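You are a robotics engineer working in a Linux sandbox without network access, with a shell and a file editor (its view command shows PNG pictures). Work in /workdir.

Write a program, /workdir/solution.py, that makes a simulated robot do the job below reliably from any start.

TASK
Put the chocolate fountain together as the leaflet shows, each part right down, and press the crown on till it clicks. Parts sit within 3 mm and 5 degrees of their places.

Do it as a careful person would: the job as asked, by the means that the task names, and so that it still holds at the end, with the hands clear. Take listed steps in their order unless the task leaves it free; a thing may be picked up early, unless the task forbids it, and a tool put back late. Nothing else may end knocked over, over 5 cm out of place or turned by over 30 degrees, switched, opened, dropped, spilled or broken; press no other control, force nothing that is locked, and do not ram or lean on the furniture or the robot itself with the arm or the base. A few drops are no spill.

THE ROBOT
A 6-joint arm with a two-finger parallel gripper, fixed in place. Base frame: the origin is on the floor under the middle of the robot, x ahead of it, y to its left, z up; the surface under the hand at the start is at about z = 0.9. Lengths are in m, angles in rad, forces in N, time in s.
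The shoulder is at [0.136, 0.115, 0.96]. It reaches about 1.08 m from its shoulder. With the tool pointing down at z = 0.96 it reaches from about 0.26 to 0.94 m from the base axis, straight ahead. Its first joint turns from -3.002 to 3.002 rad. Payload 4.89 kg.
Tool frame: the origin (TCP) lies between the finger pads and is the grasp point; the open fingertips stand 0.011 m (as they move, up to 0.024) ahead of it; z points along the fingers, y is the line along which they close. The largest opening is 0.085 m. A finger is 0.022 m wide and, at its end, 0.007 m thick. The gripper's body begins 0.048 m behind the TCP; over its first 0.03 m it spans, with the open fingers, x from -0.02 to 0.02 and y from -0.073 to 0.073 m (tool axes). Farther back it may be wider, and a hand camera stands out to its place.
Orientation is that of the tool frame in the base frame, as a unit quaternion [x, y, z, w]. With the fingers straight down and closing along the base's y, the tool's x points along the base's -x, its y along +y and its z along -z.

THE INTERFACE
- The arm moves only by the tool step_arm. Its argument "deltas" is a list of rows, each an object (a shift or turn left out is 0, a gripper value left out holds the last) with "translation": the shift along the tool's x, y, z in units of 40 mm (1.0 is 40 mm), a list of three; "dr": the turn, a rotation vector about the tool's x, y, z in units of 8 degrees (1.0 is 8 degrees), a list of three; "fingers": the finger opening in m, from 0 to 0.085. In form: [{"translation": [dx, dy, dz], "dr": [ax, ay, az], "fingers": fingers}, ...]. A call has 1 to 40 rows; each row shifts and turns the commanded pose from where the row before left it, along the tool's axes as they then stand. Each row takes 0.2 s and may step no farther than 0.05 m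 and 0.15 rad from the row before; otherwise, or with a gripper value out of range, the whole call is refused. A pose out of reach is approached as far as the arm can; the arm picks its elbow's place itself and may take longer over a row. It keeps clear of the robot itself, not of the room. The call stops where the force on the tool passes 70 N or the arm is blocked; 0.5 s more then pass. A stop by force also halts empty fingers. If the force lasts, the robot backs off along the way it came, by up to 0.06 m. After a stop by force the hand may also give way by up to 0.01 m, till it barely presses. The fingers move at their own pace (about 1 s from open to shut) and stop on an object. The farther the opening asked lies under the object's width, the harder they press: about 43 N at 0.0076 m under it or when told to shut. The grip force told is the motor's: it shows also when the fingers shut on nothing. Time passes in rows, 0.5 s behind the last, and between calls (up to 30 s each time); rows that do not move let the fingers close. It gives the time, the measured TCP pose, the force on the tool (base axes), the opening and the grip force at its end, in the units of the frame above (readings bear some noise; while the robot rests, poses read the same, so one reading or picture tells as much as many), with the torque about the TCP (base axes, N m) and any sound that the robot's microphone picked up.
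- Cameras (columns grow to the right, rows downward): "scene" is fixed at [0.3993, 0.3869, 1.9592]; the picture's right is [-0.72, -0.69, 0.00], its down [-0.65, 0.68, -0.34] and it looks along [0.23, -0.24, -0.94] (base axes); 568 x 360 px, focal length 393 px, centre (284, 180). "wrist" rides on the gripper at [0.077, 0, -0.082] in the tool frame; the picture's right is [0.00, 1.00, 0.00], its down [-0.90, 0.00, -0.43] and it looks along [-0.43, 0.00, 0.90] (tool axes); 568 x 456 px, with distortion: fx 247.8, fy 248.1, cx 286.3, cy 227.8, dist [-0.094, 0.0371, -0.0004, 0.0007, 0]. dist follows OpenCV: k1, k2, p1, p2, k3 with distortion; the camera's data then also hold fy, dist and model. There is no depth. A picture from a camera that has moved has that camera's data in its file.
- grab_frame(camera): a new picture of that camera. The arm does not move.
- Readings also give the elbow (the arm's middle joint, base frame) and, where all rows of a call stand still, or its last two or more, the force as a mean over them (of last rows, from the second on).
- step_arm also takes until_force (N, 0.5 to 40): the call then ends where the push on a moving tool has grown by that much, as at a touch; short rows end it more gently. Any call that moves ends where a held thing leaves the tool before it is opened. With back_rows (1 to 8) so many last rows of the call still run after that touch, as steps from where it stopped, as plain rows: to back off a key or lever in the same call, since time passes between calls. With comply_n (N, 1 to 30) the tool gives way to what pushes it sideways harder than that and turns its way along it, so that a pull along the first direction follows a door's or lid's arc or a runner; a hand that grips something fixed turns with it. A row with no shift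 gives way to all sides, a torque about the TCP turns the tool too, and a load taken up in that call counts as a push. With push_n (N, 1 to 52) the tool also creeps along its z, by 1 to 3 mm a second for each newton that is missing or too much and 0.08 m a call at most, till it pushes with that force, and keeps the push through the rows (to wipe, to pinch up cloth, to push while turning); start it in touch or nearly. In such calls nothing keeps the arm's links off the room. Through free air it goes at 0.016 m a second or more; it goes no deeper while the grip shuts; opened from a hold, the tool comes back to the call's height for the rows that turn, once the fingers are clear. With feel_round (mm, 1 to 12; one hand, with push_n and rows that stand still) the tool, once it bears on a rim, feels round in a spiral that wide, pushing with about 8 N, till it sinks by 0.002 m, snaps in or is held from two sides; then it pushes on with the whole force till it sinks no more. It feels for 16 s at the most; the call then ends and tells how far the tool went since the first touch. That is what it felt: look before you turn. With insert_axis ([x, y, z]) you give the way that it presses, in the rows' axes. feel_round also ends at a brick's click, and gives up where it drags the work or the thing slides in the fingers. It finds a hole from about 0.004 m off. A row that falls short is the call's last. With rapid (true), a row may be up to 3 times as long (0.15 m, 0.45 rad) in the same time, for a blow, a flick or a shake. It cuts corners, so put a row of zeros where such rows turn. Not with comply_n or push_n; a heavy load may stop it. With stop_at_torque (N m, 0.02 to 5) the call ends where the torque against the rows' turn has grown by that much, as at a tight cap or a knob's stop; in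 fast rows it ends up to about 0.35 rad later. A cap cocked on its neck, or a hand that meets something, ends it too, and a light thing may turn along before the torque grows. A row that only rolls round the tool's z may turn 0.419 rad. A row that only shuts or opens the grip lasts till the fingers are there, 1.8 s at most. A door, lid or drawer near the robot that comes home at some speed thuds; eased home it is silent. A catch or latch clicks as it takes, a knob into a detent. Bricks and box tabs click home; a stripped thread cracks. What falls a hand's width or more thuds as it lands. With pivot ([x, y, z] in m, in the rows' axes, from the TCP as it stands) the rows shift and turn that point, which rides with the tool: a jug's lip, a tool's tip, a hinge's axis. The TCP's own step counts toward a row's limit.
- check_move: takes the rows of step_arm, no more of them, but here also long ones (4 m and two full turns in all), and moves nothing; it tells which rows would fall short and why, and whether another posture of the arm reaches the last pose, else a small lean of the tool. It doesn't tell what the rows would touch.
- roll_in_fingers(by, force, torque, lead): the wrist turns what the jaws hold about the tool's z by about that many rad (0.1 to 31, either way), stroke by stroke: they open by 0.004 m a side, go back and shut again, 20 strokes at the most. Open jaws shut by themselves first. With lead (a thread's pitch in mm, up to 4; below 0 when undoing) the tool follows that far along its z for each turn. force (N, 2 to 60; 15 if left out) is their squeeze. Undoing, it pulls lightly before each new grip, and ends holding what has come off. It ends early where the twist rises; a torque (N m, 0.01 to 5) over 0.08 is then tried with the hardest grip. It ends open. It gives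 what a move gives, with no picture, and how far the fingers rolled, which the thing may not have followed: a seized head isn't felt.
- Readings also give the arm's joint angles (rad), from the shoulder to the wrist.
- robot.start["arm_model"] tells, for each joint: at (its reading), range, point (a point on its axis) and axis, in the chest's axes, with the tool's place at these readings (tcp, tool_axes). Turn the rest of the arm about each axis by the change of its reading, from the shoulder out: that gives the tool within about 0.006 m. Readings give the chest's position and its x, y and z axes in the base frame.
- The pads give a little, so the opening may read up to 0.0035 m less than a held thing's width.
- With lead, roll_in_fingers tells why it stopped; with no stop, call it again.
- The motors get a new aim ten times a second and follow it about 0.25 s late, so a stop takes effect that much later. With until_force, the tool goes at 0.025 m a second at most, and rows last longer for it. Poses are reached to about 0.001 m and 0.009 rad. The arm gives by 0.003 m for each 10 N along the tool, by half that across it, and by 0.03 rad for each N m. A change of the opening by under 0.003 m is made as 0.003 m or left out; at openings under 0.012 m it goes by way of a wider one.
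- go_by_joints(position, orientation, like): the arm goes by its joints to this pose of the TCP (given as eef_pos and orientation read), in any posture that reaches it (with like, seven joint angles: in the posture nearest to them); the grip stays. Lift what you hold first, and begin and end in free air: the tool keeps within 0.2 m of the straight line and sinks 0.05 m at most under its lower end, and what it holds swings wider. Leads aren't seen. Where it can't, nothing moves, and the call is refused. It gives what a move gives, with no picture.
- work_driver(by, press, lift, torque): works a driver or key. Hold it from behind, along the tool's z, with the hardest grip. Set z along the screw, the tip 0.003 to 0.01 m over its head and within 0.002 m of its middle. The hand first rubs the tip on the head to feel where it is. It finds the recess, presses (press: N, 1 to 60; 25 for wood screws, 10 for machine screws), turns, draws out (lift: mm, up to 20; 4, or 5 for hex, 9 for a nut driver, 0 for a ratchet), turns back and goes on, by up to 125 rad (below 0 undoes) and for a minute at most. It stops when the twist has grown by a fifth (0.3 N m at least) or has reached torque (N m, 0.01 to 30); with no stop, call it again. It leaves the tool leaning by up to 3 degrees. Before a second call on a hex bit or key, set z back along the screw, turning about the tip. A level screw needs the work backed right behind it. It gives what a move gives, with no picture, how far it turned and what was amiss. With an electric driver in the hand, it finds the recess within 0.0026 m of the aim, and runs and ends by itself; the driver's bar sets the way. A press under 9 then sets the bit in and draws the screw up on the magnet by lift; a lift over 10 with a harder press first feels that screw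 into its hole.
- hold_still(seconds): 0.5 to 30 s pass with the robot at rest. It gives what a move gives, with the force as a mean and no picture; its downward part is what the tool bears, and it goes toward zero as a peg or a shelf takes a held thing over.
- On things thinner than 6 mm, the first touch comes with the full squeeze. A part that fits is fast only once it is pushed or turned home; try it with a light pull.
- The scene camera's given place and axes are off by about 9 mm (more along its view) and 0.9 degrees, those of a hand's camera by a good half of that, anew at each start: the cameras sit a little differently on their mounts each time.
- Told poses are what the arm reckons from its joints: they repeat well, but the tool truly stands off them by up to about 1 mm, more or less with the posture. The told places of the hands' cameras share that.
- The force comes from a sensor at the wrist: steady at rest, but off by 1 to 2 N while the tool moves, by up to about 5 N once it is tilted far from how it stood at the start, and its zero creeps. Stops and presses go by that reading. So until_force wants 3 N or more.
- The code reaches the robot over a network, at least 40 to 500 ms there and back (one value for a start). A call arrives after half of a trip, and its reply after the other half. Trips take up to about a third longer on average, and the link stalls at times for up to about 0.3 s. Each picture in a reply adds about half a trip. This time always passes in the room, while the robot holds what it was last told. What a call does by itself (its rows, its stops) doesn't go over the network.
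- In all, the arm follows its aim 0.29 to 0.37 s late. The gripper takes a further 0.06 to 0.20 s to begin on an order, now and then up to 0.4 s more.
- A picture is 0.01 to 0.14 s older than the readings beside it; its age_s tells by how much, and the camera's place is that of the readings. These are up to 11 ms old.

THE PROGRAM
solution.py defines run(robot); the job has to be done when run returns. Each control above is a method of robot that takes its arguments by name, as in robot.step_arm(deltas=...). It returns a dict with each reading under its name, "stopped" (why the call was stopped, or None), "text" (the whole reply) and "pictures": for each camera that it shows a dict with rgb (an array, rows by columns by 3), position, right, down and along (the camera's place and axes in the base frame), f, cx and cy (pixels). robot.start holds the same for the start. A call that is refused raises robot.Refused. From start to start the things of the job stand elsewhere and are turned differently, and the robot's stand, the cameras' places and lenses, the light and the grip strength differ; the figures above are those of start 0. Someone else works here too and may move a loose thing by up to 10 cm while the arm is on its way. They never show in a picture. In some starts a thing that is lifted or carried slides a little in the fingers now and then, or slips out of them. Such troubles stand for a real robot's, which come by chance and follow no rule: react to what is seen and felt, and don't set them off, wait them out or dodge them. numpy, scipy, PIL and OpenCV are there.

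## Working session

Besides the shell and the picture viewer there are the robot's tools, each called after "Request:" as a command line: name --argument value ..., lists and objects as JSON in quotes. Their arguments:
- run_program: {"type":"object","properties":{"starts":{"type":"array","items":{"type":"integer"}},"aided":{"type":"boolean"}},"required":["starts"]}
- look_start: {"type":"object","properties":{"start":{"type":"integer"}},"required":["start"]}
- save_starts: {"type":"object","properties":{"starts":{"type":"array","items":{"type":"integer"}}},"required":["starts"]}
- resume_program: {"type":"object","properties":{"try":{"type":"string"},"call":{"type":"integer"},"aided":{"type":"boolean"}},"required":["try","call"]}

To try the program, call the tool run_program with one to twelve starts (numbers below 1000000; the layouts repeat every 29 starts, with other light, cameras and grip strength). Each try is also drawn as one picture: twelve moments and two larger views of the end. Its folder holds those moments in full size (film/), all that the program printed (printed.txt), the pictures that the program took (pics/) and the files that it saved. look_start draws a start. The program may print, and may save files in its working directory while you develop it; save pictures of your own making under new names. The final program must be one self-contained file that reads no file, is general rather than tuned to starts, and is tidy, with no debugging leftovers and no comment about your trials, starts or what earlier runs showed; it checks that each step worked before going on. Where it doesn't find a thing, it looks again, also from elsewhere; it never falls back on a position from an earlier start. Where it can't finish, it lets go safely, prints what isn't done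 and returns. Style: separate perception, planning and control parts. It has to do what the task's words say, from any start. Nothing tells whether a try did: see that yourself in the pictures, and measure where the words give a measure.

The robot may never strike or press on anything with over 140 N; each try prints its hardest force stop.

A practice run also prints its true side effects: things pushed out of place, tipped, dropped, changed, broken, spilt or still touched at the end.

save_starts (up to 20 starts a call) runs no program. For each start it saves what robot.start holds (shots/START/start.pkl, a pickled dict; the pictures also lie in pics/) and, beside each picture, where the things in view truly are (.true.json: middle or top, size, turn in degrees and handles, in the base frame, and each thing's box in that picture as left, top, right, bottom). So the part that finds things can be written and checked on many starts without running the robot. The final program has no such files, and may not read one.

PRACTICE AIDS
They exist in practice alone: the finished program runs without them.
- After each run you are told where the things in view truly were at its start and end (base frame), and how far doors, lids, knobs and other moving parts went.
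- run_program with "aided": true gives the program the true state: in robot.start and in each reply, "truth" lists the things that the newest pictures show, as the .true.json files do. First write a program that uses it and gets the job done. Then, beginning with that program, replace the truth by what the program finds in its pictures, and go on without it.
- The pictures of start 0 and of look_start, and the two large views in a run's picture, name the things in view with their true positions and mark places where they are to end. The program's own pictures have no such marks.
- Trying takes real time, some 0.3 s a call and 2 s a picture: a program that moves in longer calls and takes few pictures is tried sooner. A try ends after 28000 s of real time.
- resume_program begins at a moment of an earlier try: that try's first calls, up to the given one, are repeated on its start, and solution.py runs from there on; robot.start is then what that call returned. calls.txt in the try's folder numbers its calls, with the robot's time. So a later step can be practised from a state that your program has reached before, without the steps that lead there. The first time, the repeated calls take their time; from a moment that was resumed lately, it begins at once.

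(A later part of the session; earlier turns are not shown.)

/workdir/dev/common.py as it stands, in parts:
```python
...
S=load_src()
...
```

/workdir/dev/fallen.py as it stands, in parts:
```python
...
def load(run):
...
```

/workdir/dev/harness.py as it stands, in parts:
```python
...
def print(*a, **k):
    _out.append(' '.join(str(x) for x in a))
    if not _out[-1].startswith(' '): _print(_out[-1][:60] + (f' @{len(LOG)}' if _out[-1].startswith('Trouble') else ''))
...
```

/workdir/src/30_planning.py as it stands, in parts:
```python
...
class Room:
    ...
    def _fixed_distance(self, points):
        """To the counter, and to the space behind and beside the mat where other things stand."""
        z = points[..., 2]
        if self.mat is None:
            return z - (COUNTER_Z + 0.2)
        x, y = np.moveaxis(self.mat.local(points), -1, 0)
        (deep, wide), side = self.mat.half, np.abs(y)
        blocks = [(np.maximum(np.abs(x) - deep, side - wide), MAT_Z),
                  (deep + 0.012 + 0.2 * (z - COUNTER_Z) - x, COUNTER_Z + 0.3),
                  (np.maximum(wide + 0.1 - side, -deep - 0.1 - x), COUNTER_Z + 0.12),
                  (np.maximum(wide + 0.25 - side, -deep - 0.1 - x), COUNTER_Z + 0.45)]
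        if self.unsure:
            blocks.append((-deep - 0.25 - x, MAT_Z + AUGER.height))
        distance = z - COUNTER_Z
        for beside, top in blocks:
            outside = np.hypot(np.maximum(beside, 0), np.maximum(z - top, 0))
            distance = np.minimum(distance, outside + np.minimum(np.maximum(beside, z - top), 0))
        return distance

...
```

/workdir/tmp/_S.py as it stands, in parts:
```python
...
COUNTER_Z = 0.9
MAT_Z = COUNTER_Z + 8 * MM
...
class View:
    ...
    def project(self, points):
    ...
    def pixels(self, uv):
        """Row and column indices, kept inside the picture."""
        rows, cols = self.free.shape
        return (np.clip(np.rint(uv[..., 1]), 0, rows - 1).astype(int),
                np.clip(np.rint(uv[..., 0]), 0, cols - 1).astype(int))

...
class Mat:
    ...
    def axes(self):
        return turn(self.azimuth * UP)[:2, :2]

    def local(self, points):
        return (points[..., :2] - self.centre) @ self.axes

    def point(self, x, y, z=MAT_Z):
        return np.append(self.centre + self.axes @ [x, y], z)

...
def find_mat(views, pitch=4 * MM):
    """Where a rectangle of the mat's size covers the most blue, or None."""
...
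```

View /workdir/tmp/m.png

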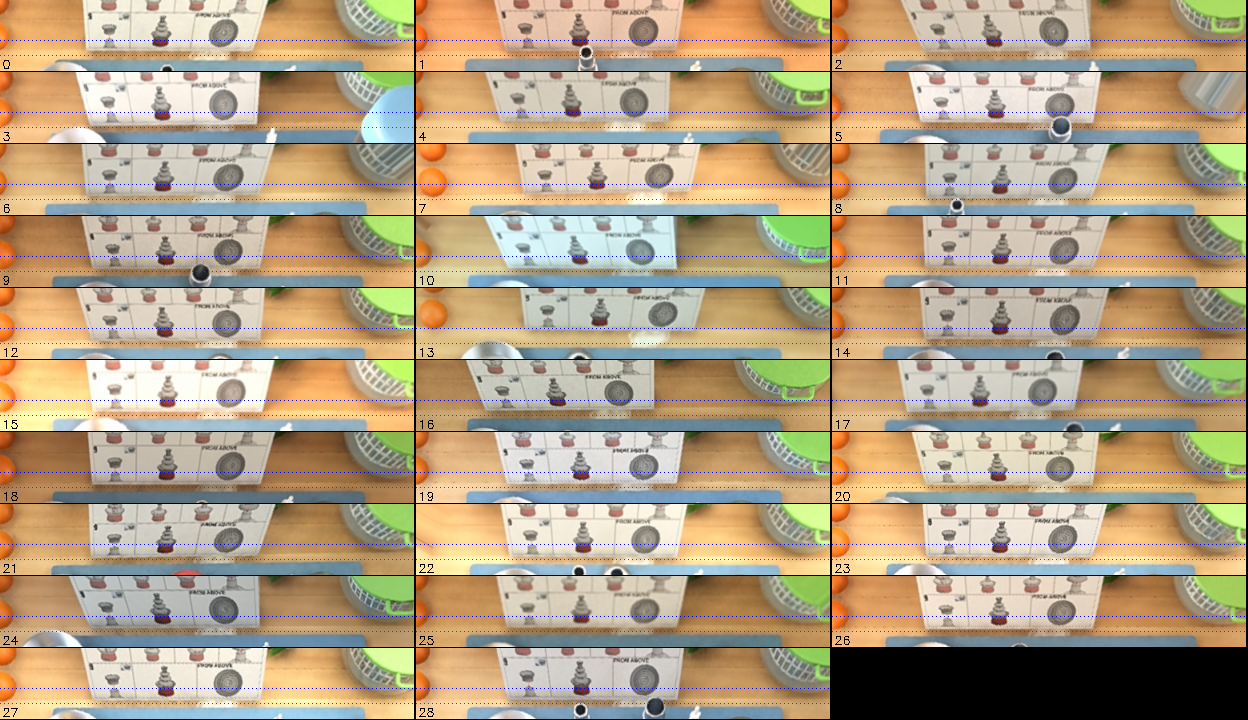

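```bash
cd /workdir/dev; cat > u11.py <<'EOF'
from fallen import *
import sys
for run in ('047_start14','047_start19','047_start22'):
    out,view,txt=load(run)
    ks=list(out); V=[view(k) for k in ks[:3]]; mat=S.find_mat(V)
    x,y,z=np.meshgrid(np.arange(.1,.45,.005),np.arange(-.6,-.15,.005),np.arange(.06,.22,.005),indexing='ij')
    P=np.concatenate([mat.centre+np.stack([x,y],-1)@mat.axes.T,(z+.9)[...,None]],-1).reshape(-1,3)
    hit=np.zeros(len(P));n=np.zeros(len(P))
    for k in ks:
        v=view(k); c=mat.point(.25,-.37,1.02); u=v.project(c)
        if (c-v.eye)@v.axes[:,2]<.1 or not v.free[v.pixels(u)]: continue
        r,g,b=np.moveaxis(v.image+1,-1,0); green=(g>1.1*r)&(g>1.3*b)
        i=v.pixels(v.project(P)); f=v.free[i]&((P-v.eye)@v.axes[:,2]>.03); hit+=f*green[i]; n+=f
    ok=(n>=6)&(hit>.88*n); L=mat.local(P[ok]); print(run,int(n.max()),ok.sum())
    for h in np.arange(.06,.22,.02):
        m=abs(P[ok,2]-.9-h)<.011
        if m.sum()>5: j=np.argmin(L[m,0]); print('  h %.2f'%h,L[m][j],m.sum(),'y',L[m,1].min().round(2),L[m,1].max().round(2),'wall %.3f'%(.172+.2*h))
EOF
python3 u11.py
```

```text
047_start14 29 35199
  h 0.06 [ 0.31 -0.18] 1120 y -0.6 -0.17 wall 0.184
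  h 0.08 [ 0.25 -0.6 ] 3961 y -0.6 -0.17 wall 0.188
  h 0.10 [ 0.23 -0.5 ] 7103 y -0.6 -0.36 wall 0.192
  h 0.12 [ 0.16 -0.47] 9560 y -0.6 -0.32 wall 0.196
  h 0.14 [ 0.13 -0.43] 9776 y -0.6 -0.29 wall 0.200
  h 0.16 [ 0.11 -0.42] 6764 y -0.55 -0.27 wall 0.204
  h 0.18 [ 0.11 -0.39] 3480 y -0.46 -0.24 wall 0.208
  h 0.20 [ 0.1  -0.37] 1825 y -0.42 -0.21 wall 0.212
047_start19 31 21647
  h 0.06 [ 0.27 -0.17] 192 y -0.6 -0.17 wall 0.184
  h 0.08 [ 0.28 -0.17] 1647 y -0.6 -0.17 wall 0.188
  h 0.10 [ 0.26 -0.4 ] 4232 y -0.6 -0.37 wall 0.192
  h 0.12 [ 0.18 -0.41] 6021 y -0.6 -0.33 wall 0.196
  h 0.14 [ 0.13 -0.45] 6930 y -0.58 -0.31 wall 0.200
  h 0.16 [ 0.11 -0.41] 4813 y -0.55 -0.31 wall 0.204
  h 0.18 [ 0.11 -0.41] 1743 y -0.44 -0.3 wall 0.208
  h 0.20 [ 0.1  -0.37] 1064 y -0.43 -0.3 wall 0.212
047_start22 34 31045
  h 0.06 [ 0.35 -0.59] 432 y -0.6 -0.45 wall 0.184
  h 0.08 [ 0.29 -0.56] 2564 y -0.6 -0.41 wall 0.188
  h 0.10 [ 0.25 -0.48] 5681 y -0.6 -0.37 wall 0.192
  h 0.12 [ 0.18 -0.47] 9076 y -0.6 -0.33 wall 0.196
  h 0.14 [ 0.13 -0.44] 10920 y -0.58 -0.31 wall 0.200
  h 0.16 [ 0.12 -0.42] 6937 y -0.56 -0.3 wall 0.204
  h 0.18 [ 0.12 -0.41] 2151 y -0.49 -0.3 wall 0.208
  h 0.20 [ 0.1  -0.37] 826 y -0.4 -0.3 wall 0.212
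```

```bash
cd /workdir; python3 - <<'EOF'
p='src/30_planning.py'; s=open(p).read()
a="""        blocks = [(np.maximum(np.abs(x) - deep, side - wide), MAT_Z),
                  (deep + 0.012 + 0.2 * (z - COUNTER_Z) - x, COUNTER_Z + 0.3),
"""
b="""        behind = np.interp(z - COUNTER_Z, (0, 0.015, 0.13, 1), (0.012, 0.027, 0.038, 0.21))     # the leaflet leans back
        blocks = [(np.maximum(np.abs(x) - deep, side - wide), MAT_Z),
                  (deep + behind - x, COUNTER_Z + 0.3),
"""
assert s.count(a)==1; open(p,'w').write(s.replace(a,b))
EOF
cd dev; python3 dry.py 810 811; python3 dry.py 897 898; (timeout 500 python3 dry.py 900 945 > ../tmp/dry_a.txt 2>&1 &) ; timeout 500 python3 dry.py 950 995 > ../tmp/dry_b.txt 2>&1;  cat ../tmp/dry_a.txt ../tmp/dry_b.txt | grep -c OK; cat ../tmp/dry_a.txt ../tmp/dry_b.txt | grep -v "OK.*\[\] \[\]" | cut -c1-200
```

```text
810 FAIL 65 30s slips 1  ['Giving up: there is no way to grip the auger.', 'Trouble: there is no way to grip the auger.'] []
    slip auger [892. 130. 918.] 90
    Trouble: the held thing left the tool.
    Trouble: there is no way to grip the auger.
    Trouble: there is no way to grip the auger.
    Trouble: there is no way to grip the auger.
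    Giving up: there is no way to grip the auger.
    Not done: set on the auger, set on the lower tower, set on the large tier, set on the upper tower, set on the medium tier, set on the small tier, set on the crown, press the crown on.
897 FAIL 65 20s slips 1  ['Giving up: there is no way to grip the auger.', 'Trouble: there is no way to grip the auger.'] []
    slip auger [966.  85. 918.] 90
    Trouble: the held thing left the tool.
    Trouble: there is no way to grip the auger.
    Trouble: there is no way to grip the auger.
    Trouble: there is no way to grip the auger.
    Giving up: there is no way to grip the auger.
    Not done: set on the auger, set on the lower tower, set on the large tier, set on the upper tower, set on the medium tier, set on the small tier, set on the crown, press the crown on.
86
910 FAIL 312 33s slips 5  ['Giving up: there is no way to grip the lower tower.', 'Trouble: there is no way to grip the lower tower.'] []
    aside: medium tier
    park medium tier [709. 449. 924.] 0>0
    aside: upper tower
    park upper tower [863. -30. 957.] 0>0
    aside: large tier
    park large tier [832.  60. 925.] 0>0
    aside: lower tower
    slip lower tower [910. 170. 934.] 87
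    Trouble: the held thing left the tool.
    Trouble: there is no way to grip the lower tower.
    Trouble: there is no way to grip the lower tower.
    Trouble: there is no way to grip the lower tower.
    Giving up: there is no way to grip the lower tower.
    Not done: set on the lower tower, set on the large tier, set on the upper tower, set on the medium tier, set on the small tier, set on the crown, press the crown on.
963 OK  197 4s slips 1  [] ['hand-8(large tier)@100', 'pads-6(large tier)@100']
976 OK  312 8s slips 5  [] ['hand-42(medium tier)@236', 'pads-26(medium tier)@236', 'hand-28(medium tier)@237', 'pads-14(medium tier)@237']
```

```bash
cd /workdir && cat build.sh && ls src dev && wc -l src/* && grep -n "behind" src/*.py | head -30
```

```text
#!/bin/bash
cd /workdir
if [ "$1" = final ]; then cat src/*.py | grep -v '# dbg$' > solution.py; else cat src/*.py dev/harness.py $1 > solution.py; fi
python3 -m py_compile solution.py && rm -rf __pycache__
dev:
auger_check.py
common.py
dims.py
dry.py
dry1.py
dry2.py
dry3.py
dry4.py
dry5.py
dry_aug.py
dry_trace.py
dry_why.py
fallen.py
geo.py
harness.py
logs.py
offs.py
offs_pic.py
probe.py
r208.py
shapes0.py
slips.py
slips2.py
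t1.py
t10.py
t11.py
t12.py
t13.py
t14.py
t15.py
t16.py
t17.py
t18.py
t19.py
t2.py
t20.py
t3.py
t4.py
t5.py
t6.py
t7.py
t8.py
t9.py
u10.py
u11.py
u253.py
u253b.py
u253c.py
u6.py
u6b.py
u6c.py
u7.py
u8.py
u9.py
u_fallen.py
u_fallen2.py
u_lying.py
u_lying2.py
u_lying3.py
x_basin.py
x_drop.py
x_flip.py
x_hang.py
x_jolt.py
x_level.py
x_over.py

src:
10_models.py
20_perception.py
30_planning.py
40_control.py
50_task.py
   304 src/10_models.py
   589 src/20_perception.py
   562 src/30_planning.py
   110 src/40_control.py
   623 src/50_task.py
  2188 total
src/30_planning.py:125:        """To the counter, and to the space behind and beside the mat where other things stand."""
src/30_planning.py:131:        behind = np.interp(z - COUNTER_Z, (0, 0.015, 0.13, 1), (0.012, 0.027, 0.038, 0.21))     # the leaflet leans back
src/30_planning.py:133:                  (deep + behind - x, COUNTER_Z + 0.3),
```

```bash
cd /workdir && cat src/10_models.py src/30_planning.py
```

```text
"""Assemble the chocolate fountain as its leaflet shows.

Every part is a body of revolution.  Its outline is fitted to the edges in the wrist
camera's pictures, grips and paths are planned against a model of the arm, and each
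part is lowered onto its place by sight and by feel.  Lengths are in m unless told.
"""
from dataclasses import dataclass, field, replace
from itertools import product

import cv2
import numpy as np
from scipy import ndimage
from scipy.spatial.transform import Rotation

MM = 1e-3
DEG = np.pi / 180
UP = np.array([0.0, 0.0, 1.0])
COUNTER_Z = 0.9
MAT_Z = COUNTER_Z + 8 * MM


class Trouble(Exception):
    """A step did not go as planned."""
    weight = 1


class NoWay(Trouble):
    """The arm cannot get to a pose from where it is."""


class DeadEnd(Trouble):
    """A trouble that a further try is unlikely to mend."""
    weight = 5


# ======================================================================== geometry

def norm(v):
    return np.linalg.norm(v, axis=-1)


def unit(v):
    return v / np.maximum(norm(v), 1e-12)[..., None]


def limited(vector, length):
    return unit(vector) * min(norm(vector), length)


def turn(rotvec):
    return Rotation.from_rotvec(rotvec).as_matrix()


def rotvec_of(matrix):
    return Rotation.from_matrix(matrix).as_rotvec()


def angle_between(a, b):
    return np.arctan2(norm(np.cross(a, b)), np.dot(a, b))


def shortest_turn(a, b):
    """The smallest rotation that takes direction a to direction b."""
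    across = np.cross(a, b)
    if norm(across) < 1e-9:
        across = np.cross(a, np.eye(3)[np.argmin(np.abs(a))])
    return turn(unit(across) * angle_between(a, b))


def heading(azimuth):
    return np.array([np.cos(azimuth), np.sin(azimuth), 0.0])


def across(vector, axis):
    """The part of a vector that lies across an axis."""
    return vector - np.dot(vector, axis) * axis


@dataclass(frozen=True)
class Pose:
    """A place p and axes R (as columns)."""
    p: np.ndarray
    R: np.ndarray

    def shifted(self, by):
        return Pose(self.p + by, self.R)


ROOM_FRAME = Pose(np.zeros(3), np.eye(3))


def tool_axes(azimuth, lean):
    """Fingers down with the camera facing `azimuth`, then leant that way by `lean`.

    A negative lean brings the camera over the grasp point, a positive one lowers it.
    """
    return turn(azimuth * UP) @ turn([0, -lean, 0]) @ np.diag([-1.0, 1.0, -1.0])


# ======================================================================== the parts

class Shape:
    """A body of revolution: a closed profile of (radius, height[, mark]) in mm.

    Corners and flanks show in a picture where they form an outline.  Marks: 'c' is a
    crease that shows from any side, 'x' a corner and 'f' a flank that is of no use,
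    's' a corner that is of use only from the side.
    """

    def __init__(self, name, profile, rests=(0,)):
        self.name = name
        self.corners = np.array([p[:2] for p in profile], float) * MM
        self.marks = [p[2] if len(p) > 2 else "" for p in profile]
        self.runs = np.roll(self.corners, -1, axis=0) - self.corners
        self.normals = unit(self.runs)[:, ::-1] * [1, -1]
        self.radius, self.height = self.corners.max(axis=0)
        self.rests = [tilt * DEG for tilt in rests]
        solid = np.zeros((800, 440), np.uint8)
        cv2.fillPoly(solid, [np.int32((self.corners / MM + [0, 110]) * 16)], 1, shift=3)
        self._distance = ((ndimage.distance_transform_edt(1 - solid)
                           - ndimage.distance_transform_edt(solid)) * 0.5 * MM)

    def distance(self, radius, height):
        """How far points lie from the surface; far points read too near."""
        row = np.clip(np.rint((height / MM + 110) * 2), 0, 799).astype(int)
        col = np.clip(np.rint(radius / MM * 2), 0, 439).astype(int)
        return self._distance[row, col]

    def profile(self, spacing):
        """Points (radius, height) along the profile."""
        return np.concatenate([corner + np.linspace(0, 1, 1 + int(norm(run) / spacing), False)[:, None] * run
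                               for corner, run in zip(self.corners, self.runs)])

    def depth_under_middle(self, tilt):
        """How far the lowest point lies under the middle, at a tilt."""
        radius, height = self.corners.T
        return np.max(radius * np.sin(tilt) - (height - self.height / 2) * np.cos(tilt))

    def hides(self, points, eye):
        """Which points (own axes) this shape hides from the eye."""
        length = norm(eye - points)[:, None]
        ray = (eye - points) / length
        rise = np.where(np.abs(self.runs[:, 1]) < 1e-6, 1e-6, self.runs[:, 1])
        slope = self.runs[:, 0] / rise
        above = points[:, 2:] - self.corners[:, 1]
        r0, r1 = self.corners[:, 0] + slope * above, slope * ray[:, 2:]
        a = (ray[:, :2] ** 2).sum(1, keepdims=True) - r1 ** 2
        b = (ray[:, :2] * points[:, :2]).sum(1, keepdims=True) - r0 * r1
        c = (points[:, :2] ** 2).sum(1, keepdims=True) - r0 ** 2
        meets = b * b > a * c
        root = np.sqrt(np.maximum(b * b - a * c, 0))
        hidden = np.zeros(len(points), bool)
        for sign in (-1, 1):
            t = (-b + sign * root) / np.where(np.abs(a) < 1e-12, 1e-12, a)
            share = (above + t * ray[:, 2:]) / rise
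            hidden |= (meets & (t > 0.8 * MM) & (t < length) & (share >= 0) & (share <= 1)).any(1)
        return hidden

    def edges(self, eye, spacing):
        """Points on the edges that the eye sees and their tangents, in own axes."""
        far, bearing = np.hypot(eye[0], eye[1]), np.arctan2(eye[1], eye[0])
        found = []
        for i, ((radius, height), mark) in enumerate(zip(self.corners, self.marks)):
            before, after = self.normals[i - 1], self.normals[i]
            if radius > 0 and "x" not in mark and not ("s" in mark and eye[2] > height + far / 4):
                t = np.linspace(0, 2 * np.pi, max(12, int(2 * np.pi * radius / spacing)), False)
                faces = [n[0] * (far * np.cos(t) - radius) + n[1] * (eye[2] - height) > 0
                         for n in (before, after)]
                convex = before[0] * after[1] > before[1] * after[0]
                t = t[(faces[0] != faces[1]) & convex | faces[0] & faces[1] & ("c" in mark)]
                out = np.stack([np.cos(t + bearing), np.sin(t + bearing), 0 * t], 1)
                normal = unit(before + after)
                found.append((out * radius + height * UP, out[:, [1, 0, 2]] * [-1, 1, 0],
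                              out * normal[0] + normal[1] * UP))
            run = self.runs[i]
            if norm(run) > 2.5 * MM and after[0] > 1e-3 and "f" not in mark:
                cosine = (radius * after[0] - after[1] * (eye[2] - height)) / (after[0] * far + 1e-12)
                if abs(cosine) < 1:
                    count = max(1, int(norm(run) / spacing))
                    along = self.corners[i] + (np.arange(count)[:, None] + 0.5) / count * run
                    for side in (-1, 1):
                        plane = np.array([heading(bearing + side * np.arccos(cosine)), UP])
                        found.append((along @ plane, np.tile(unit(run) @ plane, (count, 1)),
                                      np.tile(after @ plane, (count, 1))))
        points, tangents, normals = (np.concatenate(x) for x in zip(*found))
        seen = ~self.hides(points + normals * 0.1 * MM, eye)
        return points[seen], tangents[seen]


def tier_shape(name, radius, height, bore):
    """A dome under a collar that is 12 mm long and 3 mm thick."""
    collar, dome = bore + 3, height - 11
    arc = [(collar + (radius - collar) * np.cos(t), dome * np.sin(t))
           for t in np.array([12, 30, 50, 70]) * DEG]
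    return Shape(name, [(radius - 2, 0, "x"), (radius, 0, "c"), *arc, (collar, dome, "c"),
                        (collar, height - 1.2), (collar - 1.2, height, "x"),
                        (bore, height, "c"), (bore, dome - 1)], rests=(0, 10, 180))


BASE = Shape("base", [
    (0, 0), (67, 0), (70, 5), (69.3, 16), (65, 38), (58, 66), (54, 70, "c"), (16, 70, "c"),
    (16, 79.5), (13.7, 82), (3.3, 82, "x"), (3.3, 99.7), (2, 101), (0, 101)])
BASIN = Shape("basin", [
    (16.5, 0), (64.5, 0), (87, 32.6), (87, 35, "c"), (84, 35, "x"), (62, 3, "x"), (19.5, 3, "c"),
    (19.5, 16.6), (18.3, 18, "x"), (16.5, 18, "c")], rests=(0, 8))
AUGER = Shape("auger", [
    (0, 0), (8.5, 0), (8.5, 22), (4, 27, "xf"), (4, 28, "xf"), (9.7, 28, "xf"), (9.7, 135, "x"),
    (4, 135, "x"), (4, 152, "c"), (0, 152)], rests=(0, 90))
AUGER_PITCH = 18.3 * MM
LOWER_TOWER = Shape("lower tower", [
    (20, 0), (23, 0), (23, 52.6, "x"), (26, 52.6), (26, 55, "c"), (23, 55, "x"), (23, 88.6),
    (21.8, 90, "x"), (20, 90, "c")], rests=(0, 87, 180))
UPPER_TOWER = Shape("upper tower", [
    (12.5, 0), (18.3, 0), (19.5, 1.2), (19.5, 14, "x"), (23, 14, "c"), (23, 22, "c"), (19, 22, "x"),
    (19, 60.8), (17.8, 62, "s"), (16, 62, "x"), (16, 96.8), (14.8, 98, "s"), (12.5, 98, "c")],
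    rests=(0, 95, 180))
LARGE_TIER = tier_shape("large tier", 64, 35, 23.5)
MEDIUM_TIER = tier_shape("medium tier", 52, 32, 19.5)
SMALL_TIER = tier_shape("small tier", 40, 29, 16.5)
CROWN = Shape("crown", [
    (16.5, 0), (19.3, 0), (19.3, 11, "x"), (26, 22, "c"), (23, 22, "c"), (12.5, 13, "c"),
    (12.5, 10), (16.5, 10, "x")], rests=(0, 20, 180, 74))
PEG = Shape("peg", [(0, 0), (4, 0), (4, 18), (0, 18)])     # on the mat, for the auger to stand on
SHAPES = (BASE, BASIN, LARGE_TIER, MEDIUM_TIER, SMALL_TIER, LOWER_TOWER, UPPER_TOWER, CROWN, AUGER)


@dataclass(frozen=True)
class Body:
    """A shape at a place: the middle of its foot and its axis.

    These are in the base frame, or in the tool's frame for a body that is held.
    """
    shape: Shape
    foot: np.ndarray
    axis: np.ndarray
    held: bool = False

    def at(self, height):
        return self.foot + height * self.axis

    @property
    def middle(self):
        return self.at(self.shape.height / 2)

    @property
    def top(self):
        return self.at(self.shape.height)

    @property
    def tilt(self):
        return angle_between(self.axis, UP)

    @property
    def lies(self):
        return 45 * DEG < self.tilt < 135 * DEG

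    @property
    def flipped(self):
        return replace(self, foot=self.top, axis=-self.axis)

    def shifted(self, by):
        return replace(self, foot=self.foot + by)

    def laid_on(self, floor):
        """A lying body as it comes to rest on a level floor."""
        tilt = min(self.shape.rests, key=lambda rest: abs(rest - self.tilt))
        axis = np.sin(tilt) * unit(across(self.axis, UP)) + np.cos(tilt) * UP
        middle = np.append(self.middle[:2], floor + self.shape.depth_under_middle(tilt))
        return Body(self.shape, middle - axis * self.shape.height / 2, axis)

    def in_room(self, tool):
        if not self.held:
            return self
        return Body(self.shape, tool.p + tool.R @ self.foot, tool.R @ self.axis)

    def in_hand(self, tool):
        return Body(self.shape, (self.foot - tool.p) @ tool.R, self.axis @ tool.R, held=True)

    def distance(self, points):
        offset = points - self.foot
        height = offset @ self.axis
        radius = np.sqrt(np.maximum((offset ** 2).sum(-1) - height ** 2, 0))
        return self.shape.distance(radius, height)


# ======================================================================== the hand

def fingertip(opening):
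    """How far the fingertips stand ahead of the TCP; they advance as they close."""
    link = 57 * MM
    return 11 * MM + link * (np.sqrt(1 - (opening / 2 / link - 0.103) ** 2) - 0.767)


def hand_prisms(opening):
    """Convex blocks that cover the gripper: (half width in x, outline in y and z), in mm."""
    y, z = opening / 2 / MM, fingertip(opening) / MM
    blocks = [(11, [(y, z), (y + 7.5, z), (y + 7.5, z - 38), (y, z - 38)]),
              (9, [(y + 7, z - 4), (y + 13, z - 6), (y + 17, z - 40), (y + 7, z - 40)]),
              (15, [(y + 3, z - 38), (y + 27, z - 35), (y + 34, z - 46), (y + 3, z - 50)]),
              (20, [(y + 1, z - 46), (y + 30, z - 46), (70, -66), (6, -80)]),
              (22, [(0, -48), (38, -48), (38, -80), (0, -80)]),
              (38, [(0, -68), (34, -68), (34, -85), (0, -85)])]
    return [np.array([(x, side * a, b) for x in (-half, half) for a, b in outline]) * MM
            for half, outline in blocks for side in (-1, 1)]


# ======================================================================== planning

RANDOM = np.random.default_rng(0)
CAMERA = np.array([0.077, 0.0, -0.082])
CLEAR_SIGHT = unit(np.array([-0.16, 0.0, 1.0]))     # the middle of what the fingers leave in view


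class Kinematics:
    """The arm, elbow up; joint angles come as rows of six."""

    def __init__(self, start):
        model = start["arm_model"]
        points, axes = np.array(model["point"]), np.array(model["axis"])
        self.shoulder = points[0] + start["chest position"]
        self.upper_arm, self.forearm = (
            norm(across(points[j] - points[i], unit(axes[1]))) for i, j in ((1, 3), (3, 4)))
        self.side = (points[5] - points[0]) @ unit(axes[1])
        self.wrist = abs((points[6] - points[5]) @ unit(axes[5]))
        self.hand = (np.array(model["tcp"]) - points[5]) @ unit(axes[6])
        self.low, self.high = np.array(model["range"])[[0, 1, 3, 4, 5, 6]].T
        self.low[[2, 4]], self.high[4] = (0.2, 0.25), np.pi - 0.25

    @staticmethod
    def _plane(swing):
        zero = np.zeros_like(swing)
        return (np.stack([np.cos(swing), np.sin(swing), zero], -1),
                np.stack([-np.sin(swing), np.cos(swing), zero], -1))

    def solve(self, p, R):
        """Joint angles for tool poses; NaN where out of reach."""
        x, z = R[..., 0], R[..., 2]
        centre = p - self.hand * z - self.shoulder
        with np.errstate(invalid="ignore"):
            swing = np.arctan2(centre[..., 1], centre[..., 0]) - np.arcsin(self.side / norm(centre[..., :2]))
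            out, left = self._plane(swing)
            link = unit(np.cross(z, left))
            first = centre - self.wrist * link
            u, v = (first * out).sum(-1), first[..., 2]
            a, b = self.upper_arm, self.forearm
            elbow = np.arccos((u * u + v * v - a * a - b * b) / (2 * a * b))
            lift = np.arctan2(u, v) - np.arctan2(b * np.sin(elbow), a + b * np.cos(elbow))
            pitch = np.arctan2(-link[..., 2], (link * out).sum(-1))
            roll = np.arctan2((np.cross(-link, x) * z).sum(-1), -(link * x).sum(-1))
            bend = np.arccos((z * left).sum(-1))
        return np.stack([swing, lift, elbow, lift + elbow - pitch, bend, roll], -1)

    def slack(self, joints):
        """How far the nearest joint is from its end; negative where out of reach."""
        return np.nan_to_num(np.minimum(joints - self.low, self.high - joints).min(-1), nan=-1)

    def place(self, joints):
        """The tool's place and axes, and the elbow and wrist joints' places."""
        swing, lift, elbow, wrist, bend, roll = (joints[..., i, None] for i in range(6))
< truncated lines 360-563 >
...M, low * MM, lean * DEG, inverted) for shape, width, low, lean, inverted in (
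    (BASE, 32, 72, 0, False), (BASIN, 39, 5.5, -40, False),
    (AUGER, 19.4, 98, 15, False), (AUGER, 19.4, 55, -65, True), (AUGER, 19.4, 100, -65, True),
    (LOWER_TOWER, 46, 63, -50, False), (LOWER_TOWER, 46, 55, -65, True),
    (UPPER_TOWER, 32, 65, -40, False), (UPPER_TOWER, 39, 86, -65, True),
    (LARGE_TIER, 53, 25, -50, False), (MEDIUM_TIER, 45, 22, -50, False), (SMALL_TIER, 39, 19, -45, False),
    (CROWN, 52, 6, -35, False), (CROWN, 38.6, 12.5, -65, True))]
GRIPS += [RimGrip(tier, 5 * MM, tier.height - 12 * MM, 60 * DEG, True)
          for tier in (LARGE_TIER, MEDIUM_TIER, SMALL_TIER)]
AZIMUTHS = np.arange(24) * 15 * DEG
PRESS_OPENING = 40 * MM     # puts the fingertips on the crown's rim


def seat_of(room, step):
    """Where a part belongs."""
    return Body(step.shape, room.bodies[step.onto].at(step.seat), room.bodies[BASE].axis)


def grips_for(body):
    """The grip for the end that a body stands on; one that lies can be taken from either end."""
    return [grip for grip in GRIPS if grip.shape is body.shape and (body.lies or grip.inverted == (body.axis[2] < 0))]


def tool_poses(held, goal, azimuths=AZIMUTHS):
    """Tool poses that bring a held body to a goal, all round the goal's axis."""
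    R = turn(azimuths[:, None] * goal.axis) @ shortest_turn(held.axis, goal.axis)
    return goal.foot - R @ held.foot, R


def nearest_tool_pose(tool, held, goal):
    """The tool pose that brings a held body to a goal with the least turn."""
    R = shortest_turn(tool.R @ held.axis, goal.axis) @ tool.R
    return Pose(goal.foot - R @ held.foot, R)


def joint_travel(postures, joints):
    return np.nan_to_num(np.abs(postures - joints).sum(-1))


def stroke_cost(room, p, R, shifts, opening, touched):
    """How poor straight strokes from tool poses are; infinite where they cannot be made.

    The pads may come close to the shapes in `touched`, and to what those rest on.
    """
    p = p[:, None] + np.asarray(shifts)
    R = np.broadcast_to(R[:, None], p.shape + (3,))
    joints = room.kinematics.solve(p, R)
    slack = room.kinematics.slack(joints).min(1)
    cost = np.full(len(p), np.inf)
    ok = (slack > 0.06) & (np.ptp(np.nan_to_num(joints[..., 5]), axis=1) < 1.5)
    if ok.any():
        p, R, (pads, rest) = p[ok], R[ok], hand_balls(opening)
        pad_gap = room.gap(carried(pads, p, R), pads[:, 3], without=touched).min(1)
        body_gap = room.gap(carried(rest, p, R), rest[:, 3]).min(1)
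        arm_gap = room.arm_gap(joints[ok]).min(1)
        cost[ok] = np.where(
            (pad_gap > 1.5 * MM) & (body_gap > 3 * MM) & (arm_gap > 12 * MM),
            sum(4 * np.maximum(1 - have / want, 0) ** 2 for have, want in (
                (pad_gap, 10 * MM), (body_gap, 18 * MM), (arm_gap, 50 * MM), (slack[ok], 0.4))),
            np.inf)
    return cost, joints[:, 0]


def hover_over(grip, body):
    """The shift from a grip to where the open hand is clear of the part."""
    if body.lies:
        return (body.shape.radius + 45 * MM) * UP
    return (body.shape.height - grip.low + 25 * MM) * body.axis * np.sign(body.axis[2])


def passing_height(room, body, stack):
    """How far a body has to rise for its foot to come level with the top of the stack."""
    return max((room.bodies[shape].top - body.foot) @ room.bodies[BASE].axis for shape in stack)


def sighting_height(room, step, goal, stack):
    """How far over its seat a part is brought in: well clear, with the stack in view through it."""
    return max(passing_height(room, goal, stack) + 30 * MM, step.sleeve + 42 * MM)


def plan_placing(room, grip, held, goal, rise, joints):
    """The best tool pose for setting a held part on a goal from `rise` above: (cost, pose)."""
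    p, R = tool_poses(held, goal)
    shifts = np.linspace(0, rise + 5 * MM, 2 + int(rise / 0.025))[:, None] * goal.axis
    cost, ends = stroke_cost(room.without(grip.shape), p, R, shifts, grip.open_width, ())
    cost = cost + 0.1 * joint_travel(ends, joints)
    best = np.argmin(cost)
    return cost[best], Pose(p[best], R[best])


def plan_grip(room, shape, joints, shunned=(), goal=None, rise=0.0):
    """The best way to grip a part, if need be one that can set it on a goal from `rise` above.

    Gives (grip, held body, tool pose), or None.
    """
    body = room.bodies[shape]
    holds = [(misfit + 8 * grip.inverted, grip, held) for grip in grips_for(body)
             if not (goal and grip.inverted) for misfit, held in grip.holds(body)]
    least, best = np.inf, None
    for misfit, grip, held in sorted(holds, key=lambda hold: hold[0]):
        if misfit > least:
            break
        p, R = tool_poses(held, body)
        shifts = np.linspace(0, 1, 4)[:, None] * hover_over(grip, body)
        cost, starts = stroke_cost(room, p, R, shifts, grip.open_width, (shape,))
        cost = cost + misfit + 0.05 * joint_travel(starts, joints)
        for pose in shunned:
            cost[(R * pose.R).sum((1, 2)) > 1 + 2 * np.cos(25 * DEG)] += 5
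        for i in np.argsort(cost)[:3]:
            if cost[i] < least and goal:
                cost[i] += plan_placing(room, grip, held, goal, rise, starts[i])[0]
            if cost[i] < least:
                least, best = cost[i], (grip, held, Pose(p[i], R[i]))
    return best


def find_hemmed_in(room, stack, joints):
    """The first part that there would be no room to grip when its turn comes, or None."""
    room = room.without()
    for step in LEAFLET[len(stack) - 1:]:
        if step.shape in room.bodies and not plan_grip(room, step.shape, joints):
            return step.shape
        room.bodies[step.shape] = seat_of(room, step)
    return None


def plan_clearing(room, stack, joints):
    """What to put aside so that no part is hemmed in: that part, a neighbour, or the top of the stack."""
    shape = find_hemmed_in(room, stack, joints)
    if shape is None or plan_grip(room, shape, joints):
        return shape
    for other in room.bodies:
        if other not in (shape, *stack) and plan_grip(room.without(other), shape, joints):
            return other
    return stack[-1] if plan_grip(room.without(*stack[1:]), shape, joints) else None


def _clearance(room, shape, spots):
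    """How far from other things a part would stand at some spots (x, y)."""
    gaps = [norm(spots - body.at(height)[:2]) - body.shape.radius
            for body in room.obstacles([shape]) for height in np.linspace(0, body.shape.height, 4)]
    return np.min(gaps, axis=0, initial=1.0) - shape.radius


def plan_footing(room):
    """The nearest place where the base would stand with all its feet on the mat, or None."""
    shifts = np.array([far * heading(azimuth)[:2] for far, azimuth in product(np.arange(20, 141, 4) * MM, AZIMUTHS)])
    spots = room.bodies[BASE].middle[:2] + shifts
    clearance = np.minimum(_clearance(room, BASE, spots), _clearance(room, BASE, spots - shifts / 2))
    inset = room.mat.inset(spots) * (clearance > 6 * MM)
    best = np.argmax(np.minimum(inset, 62 * MM) - 0.1 * norm(shifts))
    return Body(BASE, np.append(spots[best], MAT_Z), UP) if inset[best] > 20 * MM else None


def _can_be_righted(room, body, joints):
    """Whether a part that is put down like this stands, or leaves room for the grip that stands it up."""
    if not body.lies:
        return True
    plan = plan_grip(replace(room, bodies={**room.bodies, body.shape: body.laid_on(MAT_Z)}), body.shape, joints)
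    return plan is not None and not plan[0].inverted


def plan_parking(room, grip, held, tool, joints):
    """The tool pose that sets a held part on a free place of the mat, as upright as can be."""
    shape = grip.shape
    spots = np.array([room.mat.point(x, y)[:2]
                      for x, y in product(np.arange(-0.1, 0.09, 0.03), np.arange(-0.33, 0.34, 0.03))])
    clearance = _clearance(room, shape, spots)
    merit = (np.minimum(clearance, 0.1) - 0.1 * norm(spots - tool.p[:2])
             + np.minimum(norm(spots - room.bodies[BASE].foot[:2]), 0.2)
             - 0.5 * np.maximum(norm(spots - room.kinematics.shoulder[:2]), 0.65))
    spots = [spots[i] for i in np.argsort(-merit)[:24] if clearance[i] > 5 * MM]
    for axes, fall in grip.landings(held):
        R = turn(AZIMUTHS[:, None] * UP) @ axes
        height = MAT_Z + fall + shape.depth_under_middle(angle_between(R[0] @ held.axis, UP))
        shifts = (np.outer([0, 0.03, 0.06, 0, 0, 0.06], UP)
                  + np.c_[[0, 0, 0, 0.5, 1, 1]] * grip.retreat(R @ held.axis)[:, None])
        poses = []
        for spot in spots:
            p = np.append(spot, height) - R @ held.middle
            cost, ends = stroke_cost(room.without(shape), p, R, shifts, grip.open_width, ())
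            for i in np.argsort(cost + 0.1 * joint_travel(ends, joints))[:np.isfinite(cost).sum():3]:
                poses.append(Pose(p[i], R[i]))
                if isinstance(grip, RimGrip) or _can_be_righted(room, held.in_room(poses[-1]), joints):
                    return poses[-1]
        if poses:
            return poses[0]
    raise DeadEnd(f"there is no room to put the {shape.name} down")


def plan_press(room, crown, joints):
    """A tool pose, as upright as the reach allows, with both fingertips on the crown's rim."""
    for lean in np.arange(0, 46, 5) * DEG:
        R = tool_axes(0, lean)
        edge = np.array([11 * MM if lean else 0, 0, fingertip(PRESS_OPENING)])
        p, R = tool_poses(Body(CROWN, np.zeros(3), UP).in_hand(Pose(CROWN.height * UP - R @ edge, R)), crown)
        cost, ends = stroke_cost(room, p, R, [np.zeros(3), 0.03 * crown.axis], PRESS_OPENING, (CROWN,))
        if cost.min() < 1:
            best = np.argmin(cost + 0.1 * joint_travel(ends, joints))
            return Pose(p[best], R[best])
    raise DeadEnd("the crown is out of reach")


def moving_balls(opening, held):
    balls = list(hand_balls(opening))
    return np.concatenate(balls + ([] if held is None else [body_balls(held)]))


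def hand_gap(room, tool, opening):
    """The gap between the empty hand and the room."""
    balls = moving_balls(opening, None)
    return room.gap(carried(balls, tool.p, tool.R), balls[:, 3])


def plan_lift(room, tool, opening, held, height):
    """A shift that raises a held part out from among its neighbours."""
    balls = moving_balls(opening, held)
    slants = () if held.shape is AUGER else (0.2, 0.5, 1, 2)    # the auger stands on a peg
    ways = [UP] + [UP + slant * heading(a) for slant in slants for a in AZIMUTHS[::2]]
    p = tool.p + np.array(ways)[:, None] * np.linspace(0.2, 1, 6)[:, None] * height
    R = np.broadcast_to(tool.R, p.shape + (3,))
    gap = room.gap(carried(balls, p, R), balls[:, 3], without=(held.shape,), fixed=False).min(1)
    merit = np.minimum(gap, 15 * MM) - 5 * MM * norm(np.array(ways)[:, :2])
    merit -= room.kinematics.slack(room.kinematics.solve(p, R)).min(1) < 0.02
    return ways[np.argmax(merit)] * height


def plan_route(room, start, goal, opening, held=None):
    """Joint angles to pass through, in straight lines, from one tool pose to another."""
    kinematics, balls = room.kinematics, moving_balls(opening, held)
    without = () if held is None else (held.shape,)
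    rooms = [room, replace(room, unsure=False)] if room.unsure else [room]

    def gaps(joints):
        """To whatever may be there, and to what is known to be there; also the tool's places."""
        p, R, _ = kinematics.place(joints)
        points = carried(balls, p, R)
        return np.stack([np.minimum(one.gap(points, balls[:, 3], without), one.arm_gap(joints) - 5 * MM)
                         for one in rooms], -1), p

    def detours(pose):
        sideways = [-back * unit(pose.p * [1, 1, 0]) for back in (0, 0.08, 0.2, 0.35, -0.12)]
        if BASE in room.bodies:
            sideways.append(0.06 * unit((pose.p - room.bodies[BASE].foot) * [1, 1, 0]))
        shifts = [rise * UP + side for side in sideways for rise in (0, 0.05, 0.11, 0.18, 0.27)]
        joints = kinematics.solve(pose.p + np.array(shifts), np.tile(pose.R, (len(shifts), 1, 1)))
        return joints[(kinematics.slack(joints) > 0.02) | (np.arange(len(shifts)) == 0)]

    leaving, arriving = detours(start), detours(goal)
    ends = np.array([leaving[0], arriving[0]])
    if np.isnan(ends).any():
        raise NoWay("a pose is out of reach")
    end_gaps, end_places = gaps(ends)
    if end_gaps[1, 0] < 0:
        raise NoWay("there is no room for the hand")
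    shortfalls = {}

    def shortfall(a, b):
        """By how much a leg comes closer to things than it should; its ends may lie close."""
        key = a.tobytes() + b.tobytes()
        if key not in shortfalls:
            gap, p = gaps(np.linspace(a, b, 2 + int(travel(a, b) / 0.015)))
            near_ends = end_gaps - 2 * MM + 0.15 * norm(p[:, None] - end_places)[..., None]
            shortfalls[key] = max(0.0, np.max(np.minimum(near_ends.min(1), 30 * MM) - gap))
        return shortfalls[key]

    def travel(a, b):
        return np.abs(b - a) @ [0.8, 0.7, 0.4, 0.25, 0.25, 0.1]

    def strays(end):
        """The best to be reached of many postures scattered round an end."""
        joints = end + RANDOM.normal(size=(300, 6)) * RANDOM.uniform(0.2, 1, (300, 1)) * [0.3, 0.4, 0.6, 0.6, 0.6, 0.6]
        joints = joints[kinematics.slack(joints) > 0.1]
        return sorted(joints[gaps(joints)[0][:, 0] > 35 * MM], key=lambda via: shortfall(end, via))[:15]

    def clearest(leaving, arriving):
        routes = [(ends[0], a, b, ends[1]) for a, b in product(leaving, arriving)]
        best = (np.inf, None)
        for route in sorted(routes, key=lambda route: sum(map(travel, route, route[1:]))):
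            worst = max(shortfall(*route[:2]), shortfall(*route[2:]))
            if worst < best[0]:
                best = min(best, (max(worst, shortfall(*route[1:3])), route), key=lambda item: item[0])
            if best[0] == 0:
                break
        return best

    lack, route = clearest(leaving, arriving)
    if lack > 12 * MM:
        lack, route = clearest([*leaving, *strays(ends[0])], [*arriving, *strays(ends[1])])
        print('  strays', round(lack * 1e3, 1))  # dbg
    if lack > 12 * MM:
        raise NoWay("there is no clear way for the arm")
    return route


def plan_sight(room, target, distance, azimuth, lean, opening):
    """A clear tool pose that looks at a point from about the way asked, or None."""
    options = np.array(list(product((1, 1.2, 1.45), np.arange(-4, 5) * 15 * DEG, np.arange(-3, 4) * 10 * DEG)))
    R = np.array([tool_axes(azimuth + a, lean + b) for _, a, b in options])
    p = target - R @ CAMERA - options[:, :1] * distance * (R @ CLEAR_SIGHT)
    cost, _ = stroke_cost(room, p, R, [np.zeros(3)], opening, ())
    cost = 3 * cost + np.abs(options - [1, 0, 0]) @ [2.5, 1, 2]
    best = np.argmin(cost)
    return Pose(p[best], R[best]) if np.isfinite(cost[best]) else None
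```

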